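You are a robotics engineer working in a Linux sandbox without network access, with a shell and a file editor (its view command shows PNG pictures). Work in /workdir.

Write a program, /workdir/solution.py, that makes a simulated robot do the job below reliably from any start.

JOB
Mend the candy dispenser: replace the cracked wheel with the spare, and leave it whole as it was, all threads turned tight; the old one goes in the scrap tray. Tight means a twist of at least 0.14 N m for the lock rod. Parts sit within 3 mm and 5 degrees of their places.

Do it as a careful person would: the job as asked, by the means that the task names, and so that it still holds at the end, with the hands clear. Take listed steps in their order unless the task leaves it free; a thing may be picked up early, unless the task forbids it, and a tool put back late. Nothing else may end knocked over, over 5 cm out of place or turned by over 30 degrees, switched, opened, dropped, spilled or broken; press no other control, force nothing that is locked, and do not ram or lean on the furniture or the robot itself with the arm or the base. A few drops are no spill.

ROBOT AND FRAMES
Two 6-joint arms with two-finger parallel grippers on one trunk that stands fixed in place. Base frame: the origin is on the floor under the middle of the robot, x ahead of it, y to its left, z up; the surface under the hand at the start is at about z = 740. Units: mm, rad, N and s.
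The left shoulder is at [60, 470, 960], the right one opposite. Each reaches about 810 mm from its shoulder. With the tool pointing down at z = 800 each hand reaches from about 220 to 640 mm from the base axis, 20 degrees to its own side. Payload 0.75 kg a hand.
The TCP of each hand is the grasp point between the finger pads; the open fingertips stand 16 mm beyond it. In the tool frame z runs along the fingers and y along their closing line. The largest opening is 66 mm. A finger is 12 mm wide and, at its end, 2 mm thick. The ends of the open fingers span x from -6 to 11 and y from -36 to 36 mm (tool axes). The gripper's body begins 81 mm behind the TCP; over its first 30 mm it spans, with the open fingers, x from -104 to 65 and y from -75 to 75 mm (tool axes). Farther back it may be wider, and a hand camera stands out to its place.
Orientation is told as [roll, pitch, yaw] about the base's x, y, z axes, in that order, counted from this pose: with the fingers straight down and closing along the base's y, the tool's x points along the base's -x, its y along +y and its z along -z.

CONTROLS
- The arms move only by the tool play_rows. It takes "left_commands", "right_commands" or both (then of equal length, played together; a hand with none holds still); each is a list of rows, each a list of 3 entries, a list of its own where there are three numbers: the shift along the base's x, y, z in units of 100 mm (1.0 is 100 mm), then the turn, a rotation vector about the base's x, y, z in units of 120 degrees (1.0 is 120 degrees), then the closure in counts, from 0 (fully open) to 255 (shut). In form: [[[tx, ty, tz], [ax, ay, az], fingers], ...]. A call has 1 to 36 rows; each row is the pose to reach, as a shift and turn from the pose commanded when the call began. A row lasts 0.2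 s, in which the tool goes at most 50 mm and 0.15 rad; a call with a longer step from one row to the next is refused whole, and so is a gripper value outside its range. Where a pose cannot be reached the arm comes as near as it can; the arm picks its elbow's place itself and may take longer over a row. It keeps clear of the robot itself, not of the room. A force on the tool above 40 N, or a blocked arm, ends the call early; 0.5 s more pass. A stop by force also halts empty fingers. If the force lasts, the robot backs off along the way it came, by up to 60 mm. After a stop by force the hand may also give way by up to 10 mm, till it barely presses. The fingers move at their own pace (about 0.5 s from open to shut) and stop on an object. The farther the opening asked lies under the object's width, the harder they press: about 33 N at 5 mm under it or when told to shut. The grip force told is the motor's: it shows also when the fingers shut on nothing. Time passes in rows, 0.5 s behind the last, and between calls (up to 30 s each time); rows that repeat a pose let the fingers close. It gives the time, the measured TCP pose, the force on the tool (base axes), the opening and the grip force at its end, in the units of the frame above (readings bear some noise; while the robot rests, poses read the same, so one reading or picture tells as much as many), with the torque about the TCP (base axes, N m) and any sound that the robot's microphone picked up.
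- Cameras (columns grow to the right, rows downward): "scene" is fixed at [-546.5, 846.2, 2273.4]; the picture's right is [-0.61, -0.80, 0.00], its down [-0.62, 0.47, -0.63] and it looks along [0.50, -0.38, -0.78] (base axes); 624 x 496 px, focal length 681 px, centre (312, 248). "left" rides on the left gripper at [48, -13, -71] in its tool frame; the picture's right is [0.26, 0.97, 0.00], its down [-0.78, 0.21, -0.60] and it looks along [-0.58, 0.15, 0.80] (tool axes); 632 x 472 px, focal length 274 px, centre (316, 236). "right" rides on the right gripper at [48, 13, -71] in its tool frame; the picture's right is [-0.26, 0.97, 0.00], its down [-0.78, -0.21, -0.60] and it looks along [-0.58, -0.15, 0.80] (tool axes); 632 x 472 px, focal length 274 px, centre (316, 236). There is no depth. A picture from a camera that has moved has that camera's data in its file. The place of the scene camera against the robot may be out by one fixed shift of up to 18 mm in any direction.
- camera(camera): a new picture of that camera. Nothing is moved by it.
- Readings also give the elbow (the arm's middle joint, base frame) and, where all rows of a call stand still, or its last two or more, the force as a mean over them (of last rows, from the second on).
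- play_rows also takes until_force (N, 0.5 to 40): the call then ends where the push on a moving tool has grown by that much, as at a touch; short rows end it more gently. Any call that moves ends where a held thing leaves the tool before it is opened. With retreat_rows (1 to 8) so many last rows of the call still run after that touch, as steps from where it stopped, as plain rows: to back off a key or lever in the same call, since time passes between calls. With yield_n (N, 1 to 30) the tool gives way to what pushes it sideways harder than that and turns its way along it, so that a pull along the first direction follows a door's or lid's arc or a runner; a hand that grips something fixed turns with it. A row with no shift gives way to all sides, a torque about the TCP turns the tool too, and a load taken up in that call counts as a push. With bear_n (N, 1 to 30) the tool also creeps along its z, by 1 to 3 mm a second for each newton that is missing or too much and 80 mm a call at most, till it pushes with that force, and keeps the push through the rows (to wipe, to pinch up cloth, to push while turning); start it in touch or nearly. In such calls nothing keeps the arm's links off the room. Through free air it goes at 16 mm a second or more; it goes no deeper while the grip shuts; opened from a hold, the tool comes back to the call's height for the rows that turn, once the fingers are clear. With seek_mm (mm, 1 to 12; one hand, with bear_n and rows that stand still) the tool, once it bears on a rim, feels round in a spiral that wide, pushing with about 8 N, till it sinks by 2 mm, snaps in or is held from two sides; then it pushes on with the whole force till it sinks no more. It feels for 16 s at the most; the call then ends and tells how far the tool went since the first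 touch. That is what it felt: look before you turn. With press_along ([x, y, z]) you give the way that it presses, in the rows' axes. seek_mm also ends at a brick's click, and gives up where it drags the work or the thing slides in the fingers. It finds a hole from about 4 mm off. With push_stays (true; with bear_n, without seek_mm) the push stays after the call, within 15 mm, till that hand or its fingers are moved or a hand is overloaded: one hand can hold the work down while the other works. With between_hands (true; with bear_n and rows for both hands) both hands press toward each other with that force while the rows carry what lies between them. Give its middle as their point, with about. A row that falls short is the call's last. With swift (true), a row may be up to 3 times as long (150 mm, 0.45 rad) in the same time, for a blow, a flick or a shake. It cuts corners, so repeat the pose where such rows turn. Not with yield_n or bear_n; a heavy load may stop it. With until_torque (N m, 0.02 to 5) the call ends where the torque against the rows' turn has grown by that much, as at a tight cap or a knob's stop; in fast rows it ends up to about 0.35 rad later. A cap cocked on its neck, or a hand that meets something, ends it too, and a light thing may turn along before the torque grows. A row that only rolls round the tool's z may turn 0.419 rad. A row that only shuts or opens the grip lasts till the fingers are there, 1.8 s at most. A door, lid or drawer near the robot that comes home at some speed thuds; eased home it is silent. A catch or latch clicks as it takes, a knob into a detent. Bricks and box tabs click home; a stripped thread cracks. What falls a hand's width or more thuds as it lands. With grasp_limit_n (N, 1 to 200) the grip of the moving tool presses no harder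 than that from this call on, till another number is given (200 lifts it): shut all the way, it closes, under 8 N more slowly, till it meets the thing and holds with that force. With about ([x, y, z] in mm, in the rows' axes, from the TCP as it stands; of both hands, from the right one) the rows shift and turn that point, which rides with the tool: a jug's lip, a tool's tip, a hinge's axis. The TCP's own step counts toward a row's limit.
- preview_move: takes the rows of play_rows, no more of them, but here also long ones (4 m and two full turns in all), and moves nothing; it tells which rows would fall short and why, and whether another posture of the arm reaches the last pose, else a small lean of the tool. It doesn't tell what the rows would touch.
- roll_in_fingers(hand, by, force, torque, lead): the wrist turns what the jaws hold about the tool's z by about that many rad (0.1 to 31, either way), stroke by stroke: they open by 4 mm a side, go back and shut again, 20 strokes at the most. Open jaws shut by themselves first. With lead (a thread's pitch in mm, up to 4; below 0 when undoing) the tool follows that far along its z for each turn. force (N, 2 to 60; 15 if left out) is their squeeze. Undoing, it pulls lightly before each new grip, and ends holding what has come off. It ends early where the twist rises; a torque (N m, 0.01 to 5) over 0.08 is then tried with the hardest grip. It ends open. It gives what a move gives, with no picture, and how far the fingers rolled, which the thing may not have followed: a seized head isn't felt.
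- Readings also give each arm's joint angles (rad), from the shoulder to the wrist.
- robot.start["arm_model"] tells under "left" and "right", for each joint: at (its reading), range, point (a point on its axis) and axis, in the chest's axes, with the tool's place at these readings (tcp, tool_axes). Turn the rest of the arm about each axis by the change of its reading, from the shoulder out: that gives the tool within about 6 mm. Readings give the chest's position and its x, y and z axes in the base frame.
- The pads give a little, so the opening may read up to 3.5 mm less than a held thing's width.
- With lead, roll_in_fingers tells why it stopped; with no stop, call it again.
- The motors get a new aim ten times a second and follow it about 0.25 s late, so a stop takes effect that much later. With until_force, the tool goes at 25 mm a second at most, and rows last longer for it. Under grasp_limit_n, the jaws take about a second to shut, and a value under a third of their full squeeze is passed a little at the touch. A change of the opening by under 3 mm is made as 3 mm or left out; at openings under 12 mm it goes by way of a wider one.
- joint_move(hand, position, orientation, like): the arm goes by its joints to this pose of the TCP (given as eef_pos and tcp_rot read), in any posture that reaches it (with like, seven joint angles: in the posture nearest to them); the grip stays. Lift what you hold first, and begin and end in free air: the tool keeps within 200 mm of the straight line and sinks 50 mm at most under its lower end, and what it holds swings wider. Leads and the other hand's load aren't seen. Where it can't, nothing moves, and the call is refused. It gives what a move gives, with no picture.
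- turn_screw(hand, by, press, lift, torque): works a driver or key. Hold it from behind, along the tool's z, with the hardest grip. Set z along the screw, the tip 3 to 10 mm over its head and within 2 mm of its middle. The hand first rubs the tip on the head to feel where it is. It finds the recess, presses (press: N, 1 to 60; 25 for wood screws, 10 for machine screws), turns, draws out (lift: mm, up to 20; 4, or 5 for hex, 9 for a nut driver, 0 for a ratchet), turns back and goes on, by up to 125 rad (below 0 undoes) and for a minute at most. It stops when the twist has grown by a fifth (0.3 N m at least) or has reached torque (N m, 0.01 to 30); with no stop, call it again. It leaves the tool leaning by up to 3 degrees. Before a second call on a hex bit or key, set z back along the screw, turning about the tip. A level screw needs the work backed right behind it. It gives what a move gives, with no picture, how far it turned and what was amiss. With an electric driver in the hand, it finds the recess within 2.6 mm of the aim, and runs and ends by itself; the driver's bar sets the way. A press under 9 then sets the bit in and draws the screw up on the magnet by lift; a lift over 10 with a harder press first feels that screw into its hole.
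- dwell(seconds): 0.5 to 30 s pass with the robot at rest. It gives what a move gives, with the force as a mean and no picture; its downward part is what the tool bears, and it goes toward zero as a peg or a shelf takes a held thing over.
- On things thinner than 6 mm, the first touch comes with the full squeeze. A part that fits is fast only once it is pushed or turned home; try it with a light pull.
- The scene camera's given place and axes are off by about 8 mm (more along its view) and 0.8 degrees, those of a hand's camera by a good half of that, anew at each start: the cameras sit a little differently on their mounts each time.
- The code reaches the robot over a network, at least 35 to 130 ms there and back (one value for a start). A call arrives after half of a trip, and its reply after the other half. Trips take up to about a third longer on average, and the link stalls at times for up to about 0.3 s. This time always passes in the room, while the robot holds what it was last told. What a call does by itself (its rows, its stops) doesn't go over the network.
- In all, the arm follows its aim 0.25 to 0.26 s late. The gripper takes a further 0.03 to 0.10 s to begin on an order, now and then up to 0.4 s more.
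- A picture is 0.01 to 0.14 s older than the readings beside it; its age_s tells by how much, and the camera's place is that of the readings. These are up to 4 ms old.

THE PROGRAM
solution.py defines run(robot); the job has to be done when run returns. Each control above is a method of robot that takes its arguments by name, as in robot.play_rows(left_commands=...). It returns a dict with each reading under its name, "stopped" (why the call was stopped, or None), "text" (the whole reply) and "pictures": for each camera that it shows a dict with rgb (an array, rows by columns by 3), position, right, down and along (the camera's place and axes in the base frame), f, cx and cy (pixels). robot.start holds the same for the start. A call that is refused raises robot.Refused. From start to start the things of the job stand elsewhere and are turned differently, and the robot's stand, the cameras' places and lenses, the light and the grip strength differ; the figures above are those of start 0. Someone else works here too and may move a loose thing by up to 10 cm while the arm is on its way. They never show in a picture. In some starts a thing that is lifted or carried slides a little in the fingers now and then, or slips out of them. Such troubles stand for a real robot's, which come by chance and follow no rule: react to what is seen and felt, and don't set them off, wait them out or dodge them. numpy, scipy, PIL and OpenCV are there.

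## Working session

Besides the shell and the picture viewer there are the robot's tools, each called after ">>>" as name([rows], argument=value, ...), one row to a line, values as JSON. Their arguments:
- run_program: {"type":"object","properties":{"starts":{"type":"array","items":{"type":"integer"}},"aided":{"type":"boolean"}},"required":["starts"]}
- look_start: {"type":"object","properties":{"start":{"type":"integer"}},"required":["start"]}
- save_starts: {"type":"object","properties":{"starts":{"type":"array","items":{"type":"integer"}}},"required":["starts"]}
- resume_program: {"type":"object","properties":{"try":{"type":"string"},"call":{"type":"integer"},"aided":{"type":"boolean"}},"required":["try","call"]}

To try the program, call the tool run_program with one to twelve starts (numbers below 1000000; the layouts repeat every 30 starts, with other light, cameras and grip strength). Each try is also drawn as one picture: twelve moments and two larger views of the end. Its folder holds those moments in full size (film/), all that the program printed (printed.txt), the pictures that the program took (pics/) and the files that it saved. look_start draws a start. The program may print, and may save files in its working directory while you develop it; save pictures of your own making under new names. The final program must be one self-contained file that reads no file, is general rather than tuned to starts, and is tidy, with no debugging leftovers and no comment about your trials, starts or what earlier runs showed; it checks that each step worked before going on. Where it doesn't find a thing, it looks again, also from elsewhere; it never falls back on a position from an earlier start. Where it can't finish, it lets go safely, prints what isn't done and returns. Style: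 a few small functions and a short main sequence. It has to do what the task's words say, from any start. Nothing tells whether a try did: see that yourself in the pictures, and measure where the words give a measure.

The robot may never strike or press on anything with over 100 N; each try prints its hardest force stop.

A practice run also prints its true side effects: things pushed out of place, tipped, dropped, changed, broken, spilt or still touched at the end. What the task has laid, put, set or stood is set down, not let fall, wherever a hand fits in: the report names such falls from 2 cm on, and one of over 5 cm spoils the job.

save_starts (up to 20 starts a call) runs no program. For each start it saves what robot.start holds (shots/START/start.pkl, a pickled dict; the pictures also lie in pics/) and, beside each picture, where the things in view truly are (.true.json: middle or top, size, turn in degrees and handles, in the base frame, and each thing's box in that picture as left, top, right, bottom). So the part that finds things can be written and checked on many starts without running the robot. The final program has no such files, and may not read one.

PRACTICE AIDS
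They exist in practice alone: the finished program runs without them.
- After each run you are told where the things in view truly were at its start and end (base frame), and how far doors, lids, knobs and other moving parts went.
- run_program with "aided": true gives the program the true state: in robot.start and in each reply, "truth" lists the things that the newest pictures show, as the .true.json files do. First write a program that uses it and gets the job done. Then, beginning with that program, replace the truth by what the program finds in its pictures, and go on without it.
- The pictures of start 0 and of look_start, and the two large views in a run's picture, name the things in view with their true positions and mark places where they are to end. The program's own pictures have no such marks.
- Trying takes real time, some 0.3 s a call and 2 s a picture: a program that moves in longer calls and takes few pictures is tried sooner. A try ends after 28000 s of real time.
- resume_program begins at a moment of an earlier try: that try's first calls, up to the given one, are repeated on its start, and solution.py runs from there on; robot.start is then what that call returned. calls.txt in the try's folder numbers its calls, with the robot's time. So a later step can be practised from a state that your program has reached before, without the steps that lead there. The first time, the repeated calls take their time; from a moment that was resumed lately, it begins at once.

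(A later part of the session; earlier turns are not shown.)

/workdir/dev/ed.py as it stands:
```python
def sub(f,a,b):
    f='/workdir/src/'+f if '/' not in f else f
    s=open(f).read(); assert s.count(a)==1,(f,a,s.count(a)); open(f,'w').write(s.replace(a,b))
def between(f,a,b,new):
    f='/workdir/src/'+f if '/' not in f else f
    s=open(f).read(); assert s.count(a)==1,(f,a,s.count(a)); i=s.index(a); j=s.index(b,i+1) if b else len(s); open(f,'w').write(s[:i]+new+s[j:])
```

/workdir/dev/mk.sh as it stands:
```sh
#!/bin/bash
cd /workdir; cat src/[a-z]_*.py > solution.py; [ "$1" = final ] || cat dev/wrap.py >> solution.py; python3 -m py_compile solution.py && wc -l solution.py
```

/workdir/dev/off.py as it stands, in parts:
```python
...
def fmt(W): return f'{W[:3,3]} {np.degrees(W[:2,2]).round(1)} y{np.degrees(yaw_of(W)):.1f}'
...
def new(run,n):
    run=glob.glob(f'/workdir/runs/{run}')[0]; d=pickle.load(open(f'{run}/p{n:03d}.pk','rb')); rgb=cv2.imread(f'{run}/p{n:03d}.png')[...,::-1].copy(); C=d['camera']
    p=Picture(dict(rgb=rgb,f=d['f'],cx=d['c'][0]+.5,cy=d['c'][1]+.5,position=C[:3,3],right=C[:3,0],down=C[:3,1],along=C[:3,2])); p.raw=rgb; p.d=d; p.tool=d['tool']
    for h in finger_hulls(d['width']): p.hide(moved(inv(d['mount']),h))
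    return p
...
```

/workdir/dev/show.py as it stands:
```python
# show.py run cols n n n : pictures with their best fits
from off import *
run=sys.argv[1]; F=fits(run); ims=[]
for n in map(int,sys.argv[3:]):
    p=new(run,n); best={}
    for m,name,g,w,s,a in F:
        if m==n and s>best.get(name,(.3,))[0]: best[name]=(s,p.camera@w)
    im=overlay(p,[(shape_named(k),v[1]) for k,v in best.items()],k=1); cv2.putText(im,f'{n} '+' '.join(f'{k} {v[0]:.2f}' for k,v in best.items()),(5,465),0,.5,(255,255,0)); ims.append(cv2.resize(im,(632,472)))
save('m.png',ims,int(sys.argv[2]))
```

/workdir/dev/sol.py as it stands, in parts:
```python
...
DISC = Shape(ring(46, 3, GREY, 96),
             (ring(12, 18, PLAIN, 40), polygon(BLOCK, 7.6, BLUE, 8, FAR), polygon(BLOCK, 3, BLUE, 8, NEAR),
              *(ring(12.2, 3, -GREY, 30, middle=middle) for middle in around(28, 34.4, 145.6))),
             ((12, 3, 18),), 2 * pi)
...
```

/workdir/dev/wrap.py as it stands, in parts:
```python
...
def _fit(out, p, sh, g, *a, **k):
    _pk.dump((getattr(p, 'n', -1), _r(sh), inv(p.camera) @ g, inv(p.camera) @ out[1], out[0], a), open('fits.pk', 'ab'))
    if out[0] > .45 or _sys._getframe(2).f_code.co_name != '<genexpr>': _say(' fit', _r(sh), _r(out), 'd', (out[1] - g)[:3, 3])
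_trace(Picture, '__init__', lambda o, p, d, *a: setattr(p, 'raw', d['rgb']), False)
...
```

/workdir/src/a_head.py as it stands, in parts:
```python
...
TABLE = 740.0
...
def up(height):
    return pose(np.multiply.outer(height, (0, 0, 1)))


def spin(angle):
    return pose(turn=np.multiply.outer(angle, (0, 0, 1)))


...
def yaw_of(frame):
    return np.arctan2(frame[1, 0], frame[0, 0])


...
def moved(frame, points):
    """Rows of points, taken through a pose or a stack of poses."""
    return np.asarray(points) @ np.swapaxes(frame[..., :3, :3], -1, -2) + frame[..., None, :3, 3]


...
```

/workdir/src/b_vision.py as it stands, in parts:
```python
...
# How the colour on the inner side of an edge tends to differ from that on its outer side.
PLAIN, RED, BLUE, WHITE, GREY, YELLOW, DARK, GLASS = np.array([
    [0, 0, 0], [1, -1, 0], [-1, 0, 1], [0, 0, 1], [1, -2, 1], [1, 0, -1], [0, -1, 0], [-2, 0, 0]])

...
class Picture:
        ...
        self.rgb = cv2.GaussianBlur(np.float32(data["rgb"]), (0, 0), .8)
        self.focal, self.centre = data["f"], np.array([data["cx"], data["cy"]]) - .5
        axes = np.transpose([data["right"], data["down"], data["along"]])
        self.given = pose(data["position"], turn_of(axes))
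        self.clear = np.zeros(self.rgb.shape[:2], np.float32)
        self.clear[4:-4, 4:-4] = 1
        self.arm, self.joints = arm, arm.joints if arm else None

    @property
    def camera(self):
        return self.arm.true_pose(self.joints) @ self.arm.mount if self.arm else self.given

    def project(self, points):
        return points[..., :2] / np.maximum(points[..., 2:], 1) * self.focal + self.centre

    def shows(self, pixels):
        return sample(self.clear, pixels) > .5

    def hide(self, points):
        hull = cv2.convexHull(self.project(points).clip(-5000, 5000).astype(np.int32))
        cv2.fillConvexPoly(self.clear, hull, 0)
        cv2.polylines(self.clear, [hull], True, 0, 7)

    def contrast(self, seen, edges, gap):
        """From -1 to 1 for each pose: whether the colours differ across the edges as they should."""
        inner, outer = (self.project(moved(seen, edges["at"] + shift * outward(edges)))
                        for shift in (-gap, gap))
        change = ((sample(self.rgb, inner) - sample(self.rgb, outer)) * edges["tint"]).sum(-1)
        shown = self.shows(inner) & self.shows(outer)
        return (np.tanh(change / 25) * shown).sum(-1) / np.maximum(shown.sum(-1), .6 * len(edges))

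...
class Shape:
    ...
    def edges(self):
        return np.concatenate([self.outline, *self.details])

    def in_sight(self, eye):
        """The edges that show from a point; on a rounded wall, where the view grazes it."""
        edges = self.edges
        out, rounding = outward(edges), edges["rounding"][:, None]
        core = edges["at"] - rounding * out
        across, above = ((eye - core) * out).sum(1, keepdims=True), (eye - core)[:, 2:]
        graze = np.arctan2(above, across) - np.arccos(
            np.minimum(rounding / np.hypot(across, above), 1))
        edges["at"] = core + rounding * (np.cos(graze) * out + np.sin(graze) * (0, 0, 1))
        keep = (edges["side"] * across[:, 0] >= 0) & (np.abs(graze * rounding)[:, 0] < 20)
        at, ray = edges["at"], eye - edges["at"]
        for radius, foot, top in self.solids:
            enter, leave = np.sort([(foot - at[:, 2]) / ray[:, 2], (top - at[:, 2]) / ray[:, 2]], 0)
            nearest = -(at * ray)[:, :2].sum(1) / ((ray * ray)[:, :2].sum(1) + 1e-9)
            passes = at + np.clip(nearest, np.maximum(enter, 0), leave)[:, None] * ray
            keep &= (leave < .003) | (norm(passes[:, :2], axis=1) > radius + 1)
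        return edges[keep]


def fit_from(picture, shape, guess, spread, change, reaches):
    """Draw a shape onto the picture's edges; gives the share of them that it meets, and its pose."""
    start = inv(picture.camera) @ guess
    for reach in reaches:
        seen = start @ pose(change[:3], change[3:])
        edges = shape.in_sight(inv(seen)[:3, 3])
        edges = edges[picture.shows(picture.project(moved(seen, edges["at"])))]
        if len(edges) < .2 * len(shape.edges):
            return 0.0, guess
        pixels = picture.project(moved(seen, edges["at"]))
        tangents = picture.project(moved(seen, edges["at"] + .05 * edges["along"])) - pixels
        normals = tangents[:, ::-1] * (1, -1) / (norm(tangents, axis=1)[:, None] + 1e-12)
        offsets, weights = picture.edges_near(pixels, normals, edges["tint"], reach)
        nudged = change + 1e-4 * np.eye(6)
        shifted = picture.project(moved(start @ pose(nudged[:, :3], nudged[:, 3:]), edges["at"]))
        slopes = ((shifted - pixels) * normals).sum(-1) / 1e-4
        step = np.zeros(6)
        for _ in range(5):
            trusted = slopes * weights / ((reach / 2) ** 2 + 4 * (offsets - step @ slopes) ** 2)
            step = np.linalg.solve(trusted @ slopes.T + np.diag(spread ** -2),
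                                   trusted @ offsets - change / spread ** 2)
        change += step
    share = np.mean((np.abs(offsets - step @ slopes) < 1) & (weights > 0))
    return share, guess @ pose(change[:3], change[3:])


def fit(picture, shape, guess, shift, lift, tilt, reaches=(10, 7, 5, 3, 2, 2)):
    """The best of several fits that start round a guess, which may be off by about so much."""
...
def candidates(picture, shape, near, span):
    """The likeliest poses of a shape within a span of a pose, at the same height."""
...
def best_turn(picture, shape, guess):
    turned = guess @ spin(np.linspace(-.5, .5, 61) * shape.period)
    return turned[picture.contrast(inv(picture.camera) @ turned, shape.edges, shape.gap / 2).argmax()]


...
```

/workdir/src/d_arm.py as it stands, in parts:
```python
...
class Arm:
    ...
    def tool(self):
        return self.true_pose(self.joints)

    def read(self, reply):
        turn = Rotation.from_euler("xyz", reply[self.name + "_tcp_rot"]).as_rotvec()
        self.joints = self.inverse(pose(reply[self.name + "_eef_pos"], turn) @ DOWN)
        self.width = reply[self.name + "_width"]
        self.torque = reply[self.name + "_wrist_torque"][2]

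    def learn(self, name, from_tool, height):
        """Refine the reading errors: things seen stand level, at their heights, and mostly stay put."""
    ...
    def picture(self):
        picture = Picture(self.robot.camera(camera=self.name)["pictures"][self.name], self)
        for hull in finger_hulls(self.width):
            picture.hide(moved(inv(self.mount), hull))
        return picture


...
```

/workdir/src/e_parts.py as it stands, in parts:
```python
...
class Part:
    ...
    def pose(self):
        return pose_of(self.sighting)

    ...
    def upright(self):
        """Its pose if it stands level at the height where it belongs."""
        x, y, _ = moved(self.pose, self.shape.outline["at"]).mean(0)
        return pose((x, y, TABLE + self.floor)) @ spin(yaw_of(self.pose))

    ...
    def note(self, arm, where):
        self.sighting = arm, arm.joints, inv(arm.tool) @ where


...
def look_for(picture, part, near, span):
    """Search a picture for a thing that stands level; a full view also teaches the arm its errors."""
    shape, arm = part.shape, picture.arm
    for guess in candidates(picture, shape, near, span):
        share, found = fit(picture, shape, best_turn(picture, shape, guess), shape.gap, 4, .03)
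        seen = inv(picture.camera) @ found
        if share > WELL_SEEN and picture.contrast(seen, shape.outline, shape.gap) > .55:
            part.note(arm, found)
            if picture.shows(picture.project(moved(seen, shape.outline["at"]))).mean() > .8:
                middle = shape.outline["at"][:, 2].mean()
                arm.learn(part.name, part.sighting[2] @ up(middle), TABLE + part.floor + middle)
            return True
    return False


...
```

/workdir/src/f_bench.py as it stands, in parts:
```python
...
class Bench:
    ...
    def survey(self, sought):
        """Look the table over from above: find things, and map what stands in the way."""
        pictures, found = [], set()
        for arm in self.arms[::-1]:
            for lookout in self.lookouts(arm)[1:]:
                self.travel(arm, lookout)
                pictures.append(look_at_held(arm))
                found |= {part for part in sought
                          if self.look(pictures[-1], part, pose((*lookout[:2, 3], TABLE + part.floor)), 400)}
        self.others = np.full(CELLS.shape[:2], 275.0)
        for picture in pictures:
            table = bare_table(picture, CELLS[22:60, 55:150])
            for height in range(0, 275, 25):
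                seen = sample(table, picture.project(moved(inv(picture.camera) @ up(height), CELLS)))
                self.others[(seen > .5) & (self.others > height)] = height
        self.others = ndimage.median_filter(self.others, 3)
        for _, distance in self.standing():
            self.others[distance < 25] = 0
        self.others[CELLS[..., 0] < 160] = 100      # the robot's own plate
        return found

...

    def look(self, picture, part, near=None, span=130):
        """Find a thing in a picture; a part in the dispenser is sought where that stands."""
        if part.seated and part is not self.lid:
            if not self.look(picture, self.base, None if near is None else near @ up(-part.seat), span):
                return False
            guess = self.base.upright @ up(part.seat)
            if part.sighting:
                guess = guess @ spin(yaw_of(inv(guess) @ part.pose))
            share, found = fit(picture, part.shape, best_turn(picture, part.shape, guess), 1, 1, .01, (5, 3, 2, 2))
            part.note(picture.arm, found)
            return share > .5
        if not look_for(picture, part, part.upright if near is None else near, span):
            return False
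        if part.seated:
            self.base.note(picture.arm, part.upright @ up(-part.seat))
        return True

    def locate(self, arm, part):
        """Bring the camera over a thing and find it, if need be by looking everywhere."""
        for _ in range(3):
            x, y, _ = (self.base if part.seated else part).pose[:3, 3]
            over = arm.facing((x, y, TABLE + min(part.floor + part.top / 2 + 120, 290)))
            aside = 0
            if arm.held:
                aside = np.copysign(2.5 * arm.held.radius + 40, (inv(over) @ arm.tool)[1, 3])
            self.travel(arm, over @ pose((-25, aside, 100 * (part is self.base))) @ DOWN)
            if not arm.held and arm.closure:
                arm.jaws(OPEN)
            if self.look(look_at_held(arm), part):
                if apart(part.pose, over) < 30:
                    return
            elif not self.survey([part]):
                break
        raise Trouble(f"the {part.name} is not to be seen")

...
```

>>> run_program(starts=[4], aided=true)

```text
start 4: the program ran to its end; ended at 188 s after 81 calls; force stops 0; side effects: none; picture: runs/026_start4/film.png
truly, at the start (base frame, mm): candy dispenser base middle [348.0, 181.0, 802.0], turned -70.0 degrees; spare middle [279.0, 16.0, 751.0], turned -80.0 degrees; brush disc middle [358.0, 185.0, 843.0], turned -70.0 degrees; candy dispenser globe middle [358.0, 185.0, 876.0], turned -70.0 degrees; candy dispenser lid middle [358.0, 185.0, 926.0], turned -70.0 degrees; lock rod middle [358.0, 185.0, 908.0], turned -70.0 degrees; cracked wheel middle [358.0, 185.0, 821.0], turned -70.0 degrees; scrap tray top [481.0, -207.0, 744.0], turned -64.0 degrees; scrap tray middle [481.0, -207.0, 753.0], turned -64.0 degrees
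truly, at the end (base frame, mm): candy dispenser base middle [349.0, 183.0, 802.0], turned -68.0 degrees; spare middle [279.0, 16.0, 751.0], turned -80.0 degrees; brush disc middle [358.0, 187.0, 843.0], turned -68.0 degrees; candy dispenser globe middle [358.0, 187.0, 876.0], turned -68.0 degrees; candy dispenser lid middle [425.0, 371.0, 754.0], turned -38.0 degrees; lock rod middle [425.0, 371.0, 790.0], turned -136.0 degrees; cracked wheel middle [358.0, 187.0, 821.0], turned -68.0 degrees; leaflet middle [719.0, 236.0, 873.0], turned -100.0 degrees
run(_Robot(robot))
         ~~~~^^^^^^^^^^^^^^^
  File "solution.py", line 955, in run
    set_aside(bench, part)
    ~~~~~~~~~^^^^^^^^^^^^^
  File "solution.py", line 1000, in w
    try: out = fn(*a, **k)
               ~~^^^^^^^^^
  File "solution.py", line 836, in set_aside
    pick(bench, arm, part, way[0])
    ~~~~^^^^^^^^^^^^^^^^^^^^^^^^^^
  File "solution.py", line 1000, in w
    try: out = fn(*a, **k)
               ~~^^^^^^^^^
  File "solution.py", line 775, in pick
    raise Trouble(f"the {part.name} is no longer where it was")
<run_path>.Trouble: the globe is no longer where it was
```

```bash
cd /workdir; cat > dev/lg.sh <<'E'
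#!/bin/bash
# lg.sh run from to [exclude-regex]
awk -v a=$2 -v b=$3 '$1+0>=a && $1+0<=b' /workdir/runs/$1/log.txt | grep -Ev "${4:-^$}" | sed 's/candy dispenser //; s/  */ /g; s/\[ /[/g' | cut -c1-150
E
chmod +x dev/lg.sh; dev/lg.sh 026_start4 18 32 'TRUE'; dev/lg.sh 026_start4 56 81 'TRUE (brush|crack|lock)'
```

```text
 18 41.6 PIC 7 left [230.6 470.8 1070.1][0.3 -0.1]y-0.0 err [-0.1 -0.1 -3.6 0.8 -0. ] 1.1
 18 41.6 fit LID (0.27 [305.9 305.1 912.4][-0.3 0.2]y0.0) d [0.9 0.1 0.4]
 18 41.6 fit LID (0.49 [291.3 282.9 915.2][-0. -0.3]y-0.0) d [1.3 -2.1 3.2]
 18 41.6 fit LID (0.18 [130.3 609.2 911.6][-0.2 -0.3]y-0.0) d [-4.7 -0.8 -0.4]
 18 41.6 fit WHEEL (0.38 [285.2 117.3 742.8][0.2 -0.4]y-31.4) d [0.2 -2.7 2.8]
 18 41.6 fit WHEEL (0.13 [224. 764.5 743.5][-0.4 -0.1]y41.1) d [4. 4.5 3.5]
 18 41.6 fit WHEEL (0.16 [215.9 456. 740.2][-0.2 0. ]y23.8) d [-4.1 1. 0.2]
 18 41.6 fit TRAY (0.42 [374.8 190.2 741.8][-0.3 1. ]y20.5) d [4.8 -4.8 1.8]
 18 41.6 fit TRAY (0.66 [115.7 702.6 740. ][0.1 0. ]y0.0) d [-4.3 2.6 0. ]
 18 41.6 fit TRAY (0.43 [317. 787.2 739.5][0. 0.]y0.1) d [-13. -12.8 -0.5]
 18 41.6 survey -> (spare wheel lid scrap tray)
 18 41.6 undo_rod 
 18 41.6 reach_for_knob left 
 18 41.6 locate left lid 
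 19 48.9 go 19 [332. 195.6 1028.9][-0.1 0.3]y-45.1 miss [0.4 0.4 -1.1]
 20 48.9 PIC 8 left [332. 195.6 1028.9][-0.1 0.3]y-45.1 err [-0.1 -0.1 -3.6 0.8 -0. ] 1.1
 20 48.9 fit LID (0.98 [350.1 175.4 913.1][-0.4 0.1]y-0.1) d [0.6 3. 1.1]
 21 51.9 go 7 [349. 174.5 997.4][0.1 -0.2]y-45.3 miss [0.1 -0.6 0.4]
 22 51.9 PIC 9 left [349. 174.5 997.4][0.1 -0.2]y-45.3 err [0.1 -0.2 -3.7 1. 1. ] 1.4
 22 51.9 fit LID (0.97 [348.8 175.1 912.9][-0. -0.1]y-1.1) d [-0. 0. 0.9]
 22 51.9 fit KNOB (0.98 [349.5 174.1 940.4][-0. -0.1]y16.9) d [0. -0.1 0. ]
 22 51.9 fit KNOB (1.00 [349.4 174.1 940.6][-0. -0.]y17.5) d [-0. -0. -2.8]
 22 51.9 fit KNOB (0.98 [349.4 174.2 940.8][-0. -0.]y17.1) d [-0.1 0. -5.5]
 23 53.5 jaws 48 48.0 [349.5 173.8 996.5][0.1 -0.2]y-45.3
 24 56.1 go 7 [349.3 174.5 957.9][0.1 0.1]y-50.0 miss [-0.1 0.4 -1.6]
 24 56.1 reach_for_knob -> 0.21
 25 58.1 twist 2.36 at 2.412 mz 0.06 w 48.0 [348.5 174.1 957.4][0. 0.1]y175.2
 26 59.7 jaws 0 30.5 [348.5 174.1 957.4][0. 0.1]y174.9
 27 62.8 twist -4.71 at -2.285 mz -0.1 w 30.5 [349.7 175. 958. ][0.2 0.2]y84.3
 28 64.7 jaws 48 47.5 [349.7 175. 957.8][0.2 0.2]y84.8
 29 67.8 twist 4.71 at 2.414 mz 0.07 w 47.5 [349.2 175.4 957.6][-0.1 0.3]y175.2
 30 69.4 jaws 0 30.5 [348.8 174.5 957.6][-0. 0.3]y174.8
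 31 72.6 twist -4.71 at -2.289 mz -0.03 w 30.5 [349.6 174.7 958.1][0. 0.2]y84.6
 32 74.2 jaws 48 47.5 [349.6 174.7 958.1][0. 0.2]y84.6
 56 131.6 TRUE lid [358. 187. 926. -68. 0.]
 56 131.6 jaws 48 47.5 [349.1 175. 960.5][-0.1 0.5]y84.9
 57 134.8 twist 4.71 at 2.413 mz 0.06 w 47.5 [349. 174.9 960.6][-0.1 0.5]y175.1
 58 136.4 jaws 0 30.5 [349. 175. 960.6][-0.1 0.5]y174.8
 59 139.5 TRUE lid [358. 186. 926. -68. 0.]
 59 139.5 twist -4.71 at -2.286 mz -0.02 w 30.5 [350.2 175.2 960.7][0.1 0.4]y84.3
 60 141.1 jaws 48 47.5 [350.2 175.2 960.7][0.1 0.5]y84.9
 61 143.3 go 5 [350. 175.1 994.6][-0. 0.4]y84.7 miss [-0.2 -0.2 -1.1]
 61 143.3 set_aside lid 
 61 143.3 locate left lid 
 62 149.3 go 24 [331.6 191.6 1030.4][0.1 -0.2]y-45.7 miss [-0.4 -0.4 0.4]
 63 150.7 jaws 66.0 65.5 [331.7 191.8 1030.4][0.1 -0.2]y-45.7
 64 150.7 PIC 10 left [331.7 191.8 1030.4][0.1 -0.2]y-45.7 err [0.2 -0.3 -3.8 0.8 0.9] 1.7
 64 150.7 fit LID (0.98 [349.3 175.9 912.5][-0.1 0. ]y-1.0) d [-0.1 1.7 0.5]
 64 150.7 plan left lid <1350> <1350> 
 64 150.7 plan -> ([2.1 -2.1 34. ][0. -0.]y-45.0 [420. 360. 740.][0. 0.]y28.9)
 64 150.7 pick left lid [2.1 -2.1 34. ][0. -0.]y-45.0 
 65 153.7 go 6 [349.7 173.6 1049.3][0.1 -0.2]y-46.0 miss [-1.2 -0.2 1. ]
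 66 153.7 PIC 11 left [349.7 173.6 1049.3][0.1 -0.2]y-46.0 err [0.2 -0.2 -3.8 0.8 1. ] 1.8
 66 153.7 fit LID (0.98 [349. 176.2 912.2][0. 0.]y-1.1) d [-0. 0.3 0.2]
 67 155.2 jaws 56.7 56.5 [349.6 173.8 1049.3][0. -0.1]y-46.0
 68 157.6 go 6 [350.3 174.5 981.4][-0.1 0.1]y-46.2 miss [-1. 0.4 0.2]
 69 160.0 go 7 [351.3 174.1 944.3][-0.1 0.2]y-45.9 miss [0.1 0. -1.9]
 70 161.4 jaws 0 37.0 [351.4 174.1 944.2][-0. 0.1]y-45.9
 71 163.3 TRUE lid [358. 186. 939. -68. 0.]
 71 163.3 go 4 [351.5 173.5 956.9][-0.3 0.3]y-45.9 miss [0.1 -0.7 -2.4]
 71 163.3 set_down left [420. 360. 740.][0. 0.]y28.9 
 72 170.4 TRUE lid [425. 370. 784. -38. 0.]
 72 170.4 go 28 [423.9 358.8 802.7][-0.1 0.3]y-16.2 miss [0.9 -0.4 0.7]
 73 170.4 PIC 12 left [423.9 358.8 802.7][-0.1 0.3]y-16.2 err [0.3 -0.2 -3.8 0.8 1. ] 1.9
 73 170.4 fit LID (0.83 [421.4 359.7 770.7][-0.1 -0.4]y28.6) d [0.5 0.1 0.1]
 74 173.2 TRUE lid [425. 371. 754. -38. 0.]
 74 173.2 go 8 [423.8 359.3 772.4][-0. 0.6]y-15.9 miss [1.3 -0. 2.4]
 75 174.6 jaws 56.7 57.0 [421.9 359.8 770.6][-0.4 0.7]y-15.9
 76 177.6 go 9 [423.1 357.9 871.8][-0.4 0.5]y-16.1 miss [0.3 -0.6 -0.8]
 76 177.6 set_aside globe 
 76 177.6 locate left globe 
 77 182.6 go 19 [332.9 192.8 996.6][0.1 -0.4]y-45.4 miss [1.3 -1.2 0.6]
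 78 184.0 jaws 66.0 66.0 [332.9 192.9 996.6][0.2 -0.3]y-45.4
 79 184.0 PIC 13 left [332.9 192.9 996.6][0.2 -0.3]y-45.4 err [0.3 -0.2 -3.8 0.8 1. ] 1.9
 79 184.0 fit BASE (0.76 [347.5 177.2 737.8][2.9 -1. ]y-1.1) d [-1.6 1. -2.2]
 79 184.0 fit GLOBE (0.66 [351.6 175.2 833. ][-1.2 0.8]y-1.0) d [-1.4 0.1 -1. ]
 79 184.0 plan left globe <1350> <1350> 
 79 184.0 plan -> ([37.7 33.4 89.5][0. -0.]y-45.0 [320. 520. 740.][0. 0.]y59.0)
 79 184.0 pick left globe [37.7 33.4 89.5][0. -0.]y-45.0 
 80 187.8 go 9 [387.5 210.8 954. ][1.4 -0.7]y-46.1 miss [0.1 1.1 0.8]
 81 187.8 PIC 14 left [387.5 210.8 954. ][1.4 -0.7]y-46.1 err [0.3 -0.3 -3.8 0.7 0.9] 2.2
 81 187.8 fit BASE (0.63 [351.2 178.9 733.2][1.3 -0.9]y-1.0) d [3.1 3.8 -6.8]
 81 187.8 TROUBLE the globe is no longer where it was
 81 187.8 Traceback (most recent call last):
 81 187.8 END cpu 12.879179152999999
```

```bash
cd /workdir/dev; python3 show.py 026_start4 3 12 13 14; python3 - <<'E'
import cv2,numpy as np
a=cv2.imread('m.png'); b=cv2.imread('../runs/026_start4/p013.png')[30:290,170:470]; c=cv2.imread('../runs/026_start4/p014.png')[0:260,60:360]
r=np.hstack([cv2.resize(x,(948,820),interpolation=cv2.INTER_CUBIC) for x in (b,c)]); cv2.imwrite('m.png',np.vstack([a,r]))
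E
```

```text
(no output)
```

View /workdir/dev/m.png

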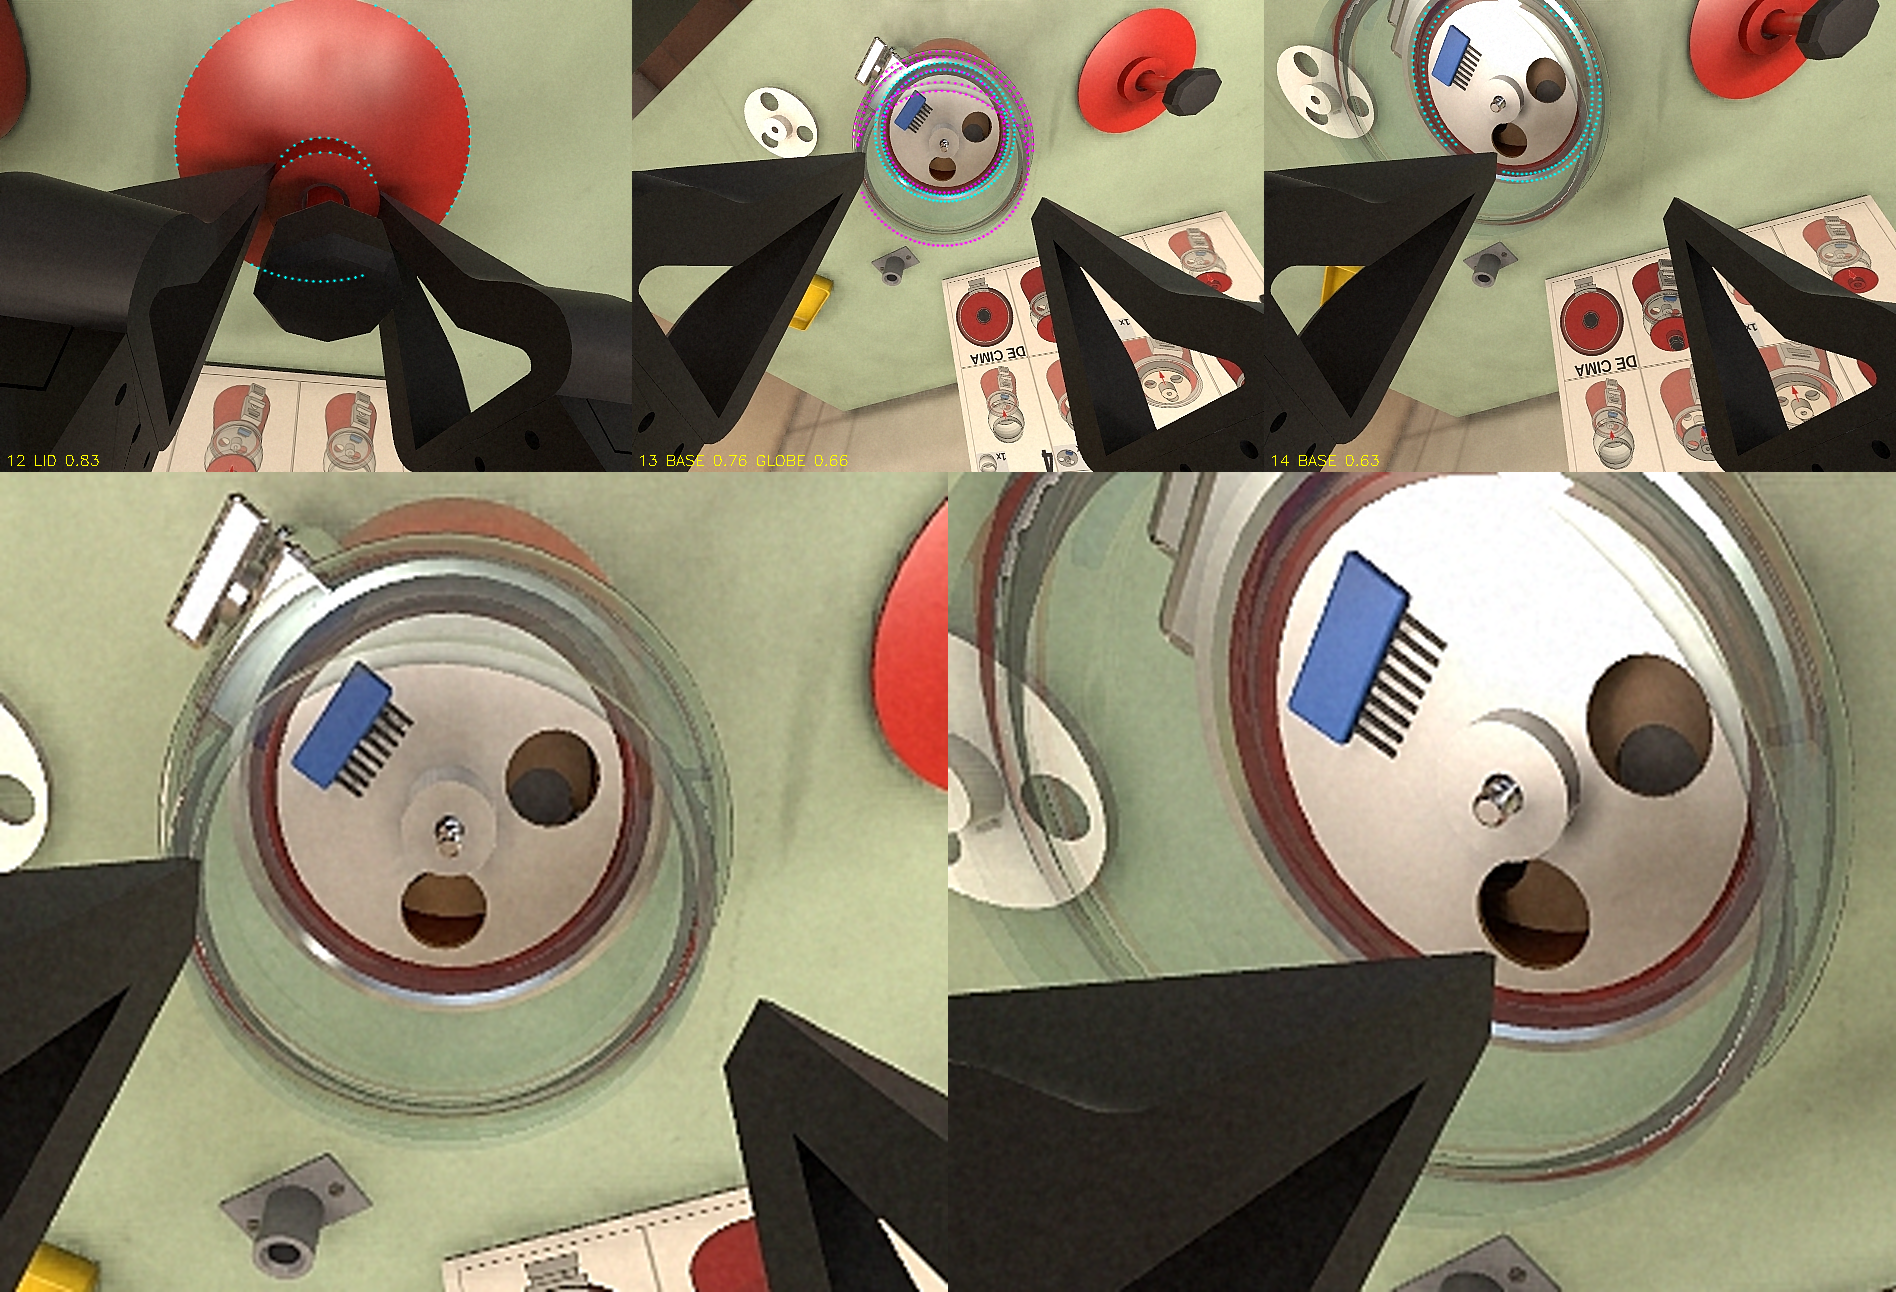

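```bash
cd /workdir/dev && python3 - <<'E'
from ed import *
f='b_vision.py'
sub(f,'WHITE, GREY, YELLOW','WHITE, SILVER, YELLOW'); sub(f,'[1, -2, 1]','[-1, -1, 2]')
s=open('../src/c_shapes.py').read().replace('GREY','SILVER'); open('../src/c_shapes.py','w').write(s)
sub(f,'''    def in_sight(self, eye):''','''    @property
    def middle(self):
        return self.outline["at"][:, 2].mean()

    def nudge(self, change):
        """A shift and a turn about the outline's middle, as a pose."""
        return pose(change[..., :3] + (0, 0, self.middle), change[..., 3:]) @ up(-self.middle)

    def in_sight(self, eye):''')
sub(f,'seen = start @ pose(change[:3], change[3:])','seen = start @ shape.nudge(change)')
sub(f,'''        nudged = change + 1e-4 * np.eye(6)
        shifted = picture.project(moved(start @ pose(nudged[:, :3], nudged[:, 3:]), edges["at"]))
''','''        shifted = picture.project(moved(start @ shape.nudge(change + 1e-4 * np.eye(6)), edges["at"]))
''')
sub(f,'return share, guess @ pose(change[:3], change[3:])','return share, guess @ shape.nudge(change)')
f='e_parts.py'
sub(f,'''        x, y, _ = moved(self.pose, self.shape.outline["at"]).mean(0)
''','''        x, y = (self.pose @ up(self.shape.middle))[:2, 3]
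''')
sub(f,'''best_turn(picture, shape, guess), shape.gap, 4, .03)''','''best_turn(picture, shape, guess), shape.gap,
                           *((1.5, .005) if arm.held else (4, .03)))''')
sub(f,'''                middle = shape.outline["at"][:, 2].mean()
                arm.learn(part.name, part.sighting[2] @ up(middle), TABLE + part.floor + middle)
''','''                arm.learn(part.name, part.sighting[2] @ up(shape.middle), TABLE + part.floor + shape.middle)
''')
sub(f,'''if picture.shows(picture.project(moved(seen, shape.outline["at"]))).mean() > .8:''','''if not arm.held and picture.shows(picture.project(moved(seen, shape.outline["at"]))).mean() > .8:''')
between('f_bench.py','    def look(','    def locate','''    def look(self, picture, part, near=None, span=130):
        """Find a thing in a picture; the dispenser is found by the plainest part that it shows."""
        if not part.seated and part is not self.base:
            return look_for(picture, part, part.upright if near is None else near, span)
        marker = next((top for top in (self.lid, self.disc) if top.seated), self.base)
        if not look_for(picture, marker, marker.over(self.base.upright if near is None else near), span):
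            return False
        self.base.note(picture.arm, marker.upright @ up(-marker.floor))
        if part in (marker, self.base):
            return True
        guess = best_turn(picture, part.shape, part.over(self.base.upright))
        share, found = fit(picture, part.shape, guess, .7, 1, .005, (5, 3, 2, 2))
        part.note(picture.arm, found)
        return share > .5

''')
sub('f_bench.py','return look_for(picture, part, part.upright if near is None else near, span)','return look_for(picture, part, part.upright if near is None else part.over(near), span)')
sub('f_bench.py','''                found |= {part for part in sought
                          if self.look(pictures[-1], part, pose((*lookout[:2, 3], TABLE + part.floor)), 400)}
''','''                found |= {part for part in sought if self.look(pictures[-1], part, lookout, 400)}
''')
between(f,'''        x, y = (self.pose''','''    @property
    def seated''','''        return self.over(self.pose @ up(self.shape.middle))

    def over(self, where):
        return pose((*where[:2, 3], TABLE + self.floor)) @ spin(yaw_of(self.pose) if self.sighting else 0)

''')
sub('/workdir/dev/wrap.py',"f_code.co_name != '<genexpr>'","f_code.co_name != 'look_for'")
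sub('/workdir/dev/wrap.py',"'d', (out[1] - g)[:3, 3])","'d', (out[1] - g)[:3, 3], 'c%.2f' % p.contrast(inv(p.camera) @ out[1], sh.outline, sh.gap))")
E
./mk.sh
```

```text
1037 solution.py
```

>>> run_program(starts=[4,13], aided=true)

```text
start 4: the program ran to its end; ended at 316 s after 134 calls; force stops 0; side effects: none; picture: runs/027_start4/film.png
truly, at the start (base frame, mm): candy dispenser base middle [348.0, 181.0, 802.0], turned -70.0 degrees; spare middle [279.0, 16.0, 751.0], turned -80.0 degrees; brush disc middle [358.0, 185.0, 843.0], turned -70.0 degrees; candy dispenser globe middle [358.0, 185.0, 876.0], turned -70.0 degrees; candy dispenser lid middle [358.0, 185.0, 926.0], turned -70.0 degrees; lock rod middle [358.0, 185.0, 908.0], turned -70.0 degrees; cracked wheel middle [358.0, 185.0, 821.0], turned -70.0 degrees; scrap tray top [481.0, -207.0, 744.0], turned -64.0 degrees; scrap tray middle [481.0, -207.0, 753.0], turned -64.0 degrees
truly, at the end (base frame, mm): candy dispenser base middle [348.0, 182.0, 802.0], turned -69.0 degrees; spare middle [279.0, 16.0, 751.0], turned -80.0 degrees; brush disc middle [358.0, 186.0, 843.0], turned -69.0 degrees; candy dispenser globe middle [358.0, 185.0, 876.0], turned -69.0 degrees; candy dispenser lid middle [425.0, 371.0, 754.0], turned -39.0 degrees; lock rod middle [425.0, 372.0, 790.0], turned -131.0 degrees; cracked wheel middle [358.0, 186.0, 821.0], turned -69.0 degrees; scrap tray top [481.0, -207.0, 744.0], turned -64.0 degrees
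line 1035, in run
    try: _run(_Robot(robot))
         ~~~~^^^^^^^^^^^^^^^
  File "solution.py", line 961, in run
    set_aside(bench, part)
    ~~~~~~~~~^^^^^^^^^^^^^
  File "solution.py", line 1006, in w
    try: out = fn(*a, **k)
               ~~^^^^^^^^^
  File "solution.py", line 838, in set_aside
    bench.locate(arm, part)
    ~~~~~~~~~~~~^^^^^^^^^^^
  File "solution.py", line 1006, in w
    try: out = fn(*a, **k)
               ~~^^^^^^^^^
  File "solution.py", line 734, in locate
    raise Trouble(f"the {part.name} is not to be seen")
<run_path>.Trouble: the globe is not to be seen

start 13: the program ran to its end; ended at 219 s after 96 calls; force stops 0; side effects: none; picture: runs/027_start13/film.png
truly, at the start (base frame, mm): candy dispenser base middle [327.0, 176.0, 802.0], turned -98.0 degrees; spare middle [310.0, -113.0, 751.0], turned -127.0 degrees; brush disc middle [338.0, 174.0, 843.0], turned -98.0 degrees; candy dispenser globe middle [338.0, 174.0, 876.0], turned -98.0 degrees; candy dispenser lid middle [338.0, 174.0, 926.0], turned -98.0 degrees; lock rod middle [338.0, 174.0, 908.0], turned -98.0 degrees; cracked wheel middle [338.0, 174.0, 821.0], turned -98.0 degrees; scrap tray top [478.0, -278.0, 744.0], turned -61.0 degrees; scrap tray middle [478.0, -278.0, 753.0], turned -61.0 degrees
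truly, at the end (base frame, mm): candy dispenser base middle [327.0, 176.0, 802.0], turned -98.0 degrees; spare middle [310.0, -113.0, 751.0], turned -127.0 degrees; brush disc middle [337.0, 174.0, 843.0], turned -98.0 degrees; candy dispenser globe middle [337.0, 174.0, 876.0], turned -98.0 degrees; candy dispenser lid middle [468.0, 320.0, 754.0], turned -68.0 degrees; lock rod middle [468.0, 320.0, 790.0], turned -163.0 degrees; cracked wheel middle [337.0, 174.0, 821.0], turned -98.0 degrees; scrap tray top [478.0, -278.0, 744.0], turned -61.0 degrees; scrap tray middle [478.0, -278.0, 753.0], turned -61.0 degrees
line 1035, in run
    try: _run(_Robot(robot))
         ~~~~^^^^^^^^^^^^^^^
  File "solution.py", line 961, in run
    set_aside(bench, part)
    ~~~~~~~~~^^^^^^^^^^^^^
  File "solution.py", line 1006, in w
    try: out = fn(*a, **k)
               ~~^^^^^^^^^
  File "solution.py", line 838, in set_aside
    bench.locate(arm, part)
    ~~~~~~~~~~~~^^^^^^^^^^^
  File "solution.py", line 1006, in w
    try: out = fn(*a, **k)
               ~~^^^^^^^^^
  File "solution.py", line 734, in locate
    raise Trouble(f"the {part.name} is not to be seen")
<run_path>.Trouble: the globe is not to be seen
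```

```bash
cd /workdir/dev; ./lg.sh 027_start4 76 100 'TRUE' | head -24; ./lg.sh 027_start13 76 100 'TRUE' | head -20; cat > t25.py <<'E'
from off import *
for run,ns in (('027_start4',[13]),('027_start13',[13]),('026_start4',[13,14])):
  for n in ns:
    p=new(run,n); near=pose((*p.tool[:2,3],834))
    for c in candidates(p,DISC,near,130):
        g=best_turn(p,DISC,c); s,W=fit(p,DISC,g,4,4,.03); print(run,n,fmt(g),fmt(W),round(s,2),p.contrast(inv(p.camera)@W,DISC.outline,4).round(2),p.contrast(inv(p.camera)@W,DISC.outline,2).round(2))
E
python3 t25.py
```

```text
 76 177.9 go 9 [424.2 359.6 874.5][-0.4 -0.3]y-16.4 miss [0.6 -0.3 -0.9]
 76 177.9 set_aside globe 
 76 177.9 locate left globe 
 77 183.2 go 19 [331.2 193. 996.2][-0.2 0.1]y-45.9 miss [-0.3 -0.1 0.2]
 78 184.6 jaws 66.0 66.0 [331.2 193. 996.3][-0.1 0.1]y-46.0
 79 184.6 PIC 13 left [331.2 193. 996.3][-0.1 0.1]y-46.0 err [0.3 -0.3 -3.7 0.9 1. ] 1.9
 79 184.6 survey (globe) 
 80 190.9 go 21 [229.7 470. 1069.4][0.1 0.1]y0.0 miss [-0.3 0. -0.6]
 81 193.9 go 6 [420.5 -440.4 1071.1][0.2 0.2]y0.4 miss [0.5 -0.4 1.1]
 82 193.9 PIC 14 right [420.5 -440.4 1071.1][0.2 0.2]y0.4 err [-0. -0.4 -0.6 0.2 -1.6] 2.0
 83 197.7 go 11 [419.9 -199.7 1068.8][0.5 0.1]y0.3 miss [-0.1 0.3 -1.2]
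 84 197.7 PIC 15 right [419.9 -199.7 1068.8][0.5 0.1]y0.3 err [-0. -0.4 -0.6 0.2 -1.6] 2.0
 85 202.1 go 12 [229.9 -160.5 1070.3][0. -0.1]y-0.3 miss [-0.1 -0.5 0.3]
 86 202.1 PIC 16 right [229.9 -160.5 1070.3][0. -0.1]y-0.3 err [-0. -0.4 -0.6 0.2 -1.6] 2.0
 86 202.1 fit DISC (0.54 [377.2 187.1 834.3][-1.2 -1.1]y-35.9) d [-2.8 2.1 0.3] c0.46
 87 207.1 go 18 [230.2 -468.8 1069.7][-0.1 -0.1]y0.2 miss [0.2 1.2 -0.3]
 88 207.1 PIC 17 right [230.2 -468.8 1069.7][-0.1 -0.1]y0.2 err [-0. -0.4 -0.6 0.2 -1.6] 2.0
 89 210.7 go 6 [419.7 441.4 1070.4][0.3 -0. ]y-0.1 miss [-0.3 1.4 0.4]
 90 210.7 PIC 18 left [419.7 441.4 1070.4][0.3 -0. ]y-0.1 err [0.3 -0.3 -3.7 0.9 1. ] 1.9
 90 210.7 fit DISC (0.48 [733.5 316.1 837. ][0.9 0. ]y-13.4) d [3.5 -3.9 3. ] c0.28
 91 214.6 go 11 [419.8 201.4 1070.5][-0.1 0.1]y-0.4 miss [-0.2 1.4 0.5]
 92 214.6 PIC 19 left [419.8 201.4 1070.5][-0.1 0.1]y-0.4 err [0.3 -0.3 -3.7 0.9 1. ] 1.9
 92 214.6 fit DISC (0.57 [370.9 160.2 828.9][0.8 1.8]y108.6) d [0.9 5.2 -5.1] c0.48
 92 214.6 fit DISC (0.95 [348.6 176.4 834.8][-0.7 -0.4]y-70.2) d [3.6 1.4 0.8] c0.75
 76 173.5 go 9 [461.2 317.1 875.6][0.3 -0.1]y-15.4 miss [-1. -0.5 -2.2]
 76 173.5 set_aside globe 
 76 173.5 locate left globe 
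 77 178.3 go 18 [311.2 191.8 994.9][0.1 0.1]y-47.9 miss [-0.4 1.1 -1.1]
 78 179.7 jaws 66.0 65.8 [310.7 191.2 994.9][0.2 0.2]y-47.9
 79 179.7 PIC 13 left [310.7 191.2 994.9][0.2 0.2]y-47.9 err [0.2 -0.1 -0.5 2.3 0.7] 1.6
 79 179.7 survey (globe) 
 80 185.9 go 21 [231. 467.3 1068.6][-0.2 0. ]y-0.3 miss [1. -2.7 -1.4]
 81 188.8 go 6 [419. -440.4 1068.6][0.1 0. ]y0.3 miss [-1. -0.4 -1.4]
 82 188.8 PIC 14 right [419. -440.4 1068.6][0.1 0. ]y0.3 err [0.1 -0.2 0.5 1.8 -1.7] 1.8
 83 193.2 go 14 [420.2 -199.8 1069.3][-0.2 -0.5]y-0.4 miss [0.2 0.2 -0.7]
 84 193.2 PIC 15 right [420.2 -199.8 1069.3][-0.2 -0.5]y-0.4 err [0.1 -0.2 0.5 1.8 -1.7] 1.8
 85 196.9 go 9 [230.2 -159.9 1070.5][-0.1 0. ]y0.0 miss [0.2 0.1 0.5]
 86 196.9 PIC 16 right [230.2 -159.9 1070.5][-0.1 0. ]y0.0 err [0.1 -0.2 0.5 1.8 -1.7] 1.8
 87 202.0 go 18 [229.2 -470.7 1069.9][0. 0.]y0.3 miss [-0.8 -0.7 -0.1]
 88 202.0 PIC 17 right [229.2 -470.7 1069.9][0. 0.]y0.3 err [0.1 -0.2 0.5 1.8 -1.7] 1.8
 89 206.2 go 9 [419.2 438.7 1069. ][-0. -0.1]y0.3 miss [-0.8 -1.3 -1. ]
 90 206.2 PIC 18 left [419.2 438.7 1069. ][-0. -0.1]y0.3 err [0.2 -0.1 -0.5 2.3 0.7] 1.6
 90 206.2 fit DISC (0.83 [711. 730.8 835.5][0.8 1.3]y70.2) d [1. 0.8 1.5] c0.36
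 91 210.0 go 11 [419.9 200.9 1069.8][-0.1 0.3]y-0.0 miss [-0.1 0.9 -0.2]
027_start4 13 [281.17 153.04 834.  ] [0. 0.] y108.0 [283.69 153.47 834.42] [0.2 0.5] y108.1 0.26 0.22 0.13
027_start4 13 [301.17 188.04 834.  ] [0. 0.] y-54.0 [300.47 187.84 831.96] [ 0.1 -1.4] y-40.6 0.3 0.35 0.23
027_start4 13 [321.17 198.04 834.  ] [0. 0.] y-18.0 [328.63 196.26 835.52] [0.3 0.6] y-19.9 0.35 0.14 0.12
027_start13 13 [290.67 206.19 834.  ] [0. 0.] y18.0 [291.91 206.78 832.52] [-0.4 -1.3] y20.5 0.24 0.25 0.18
027_start13 13 [260.67 191.19 834.  ] [0. 0.] y72.0 [263.15 189.76 834.81] [0.8 0.9] y69.7 0.25 0.15 0.08
027_start13 13 [255.67 171.19 834.  ] [0. 0.] y102.0 [254.03 171.37 832.57] [ 0.3 -0.1] y99.9 0.19 0.19 0.12
026_start4 13 [297.9  187.89 834.  ] [0. 0.] y-42.0 [299.92 188.74 834.84] [ 0.5 -0.7] y-39.7 0.37 0.37 0.27
026_start4 13 [282.9  152.89 834.  ] [0. 0.] y108.0 [284.23 153.74 834.6 ] [0.3 0.4] y107.7 0.28 0.23 0.12
026_start4 13 [292.9   62.89 834.  ] [0. 0.] y-138.0 [292.99  65.51 832.7 ] [-0.1 -0. ] y-117.1 0.38 0.33 0.27
026_start4 14 [302.51 205.82 834.  ] [0. 0.] y6.0 [303.3  206.58 833.99] [-0.1  0. ] y11.2 0.37 0.35 0.23
026_start4 14 [377.51 340.82 834.  ] [0. 0.] y48.0 [380.54 343.36 836.97] [-0.5  0.1] y49.3 0.38 0.25 0.14
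026_start4 14 [422.51  85.82 834.  ] [0. 0.] y84.0 [418.41  83.75 835.56] [-0.9  0.3] y85.5 0.35 0.27 0.21
```

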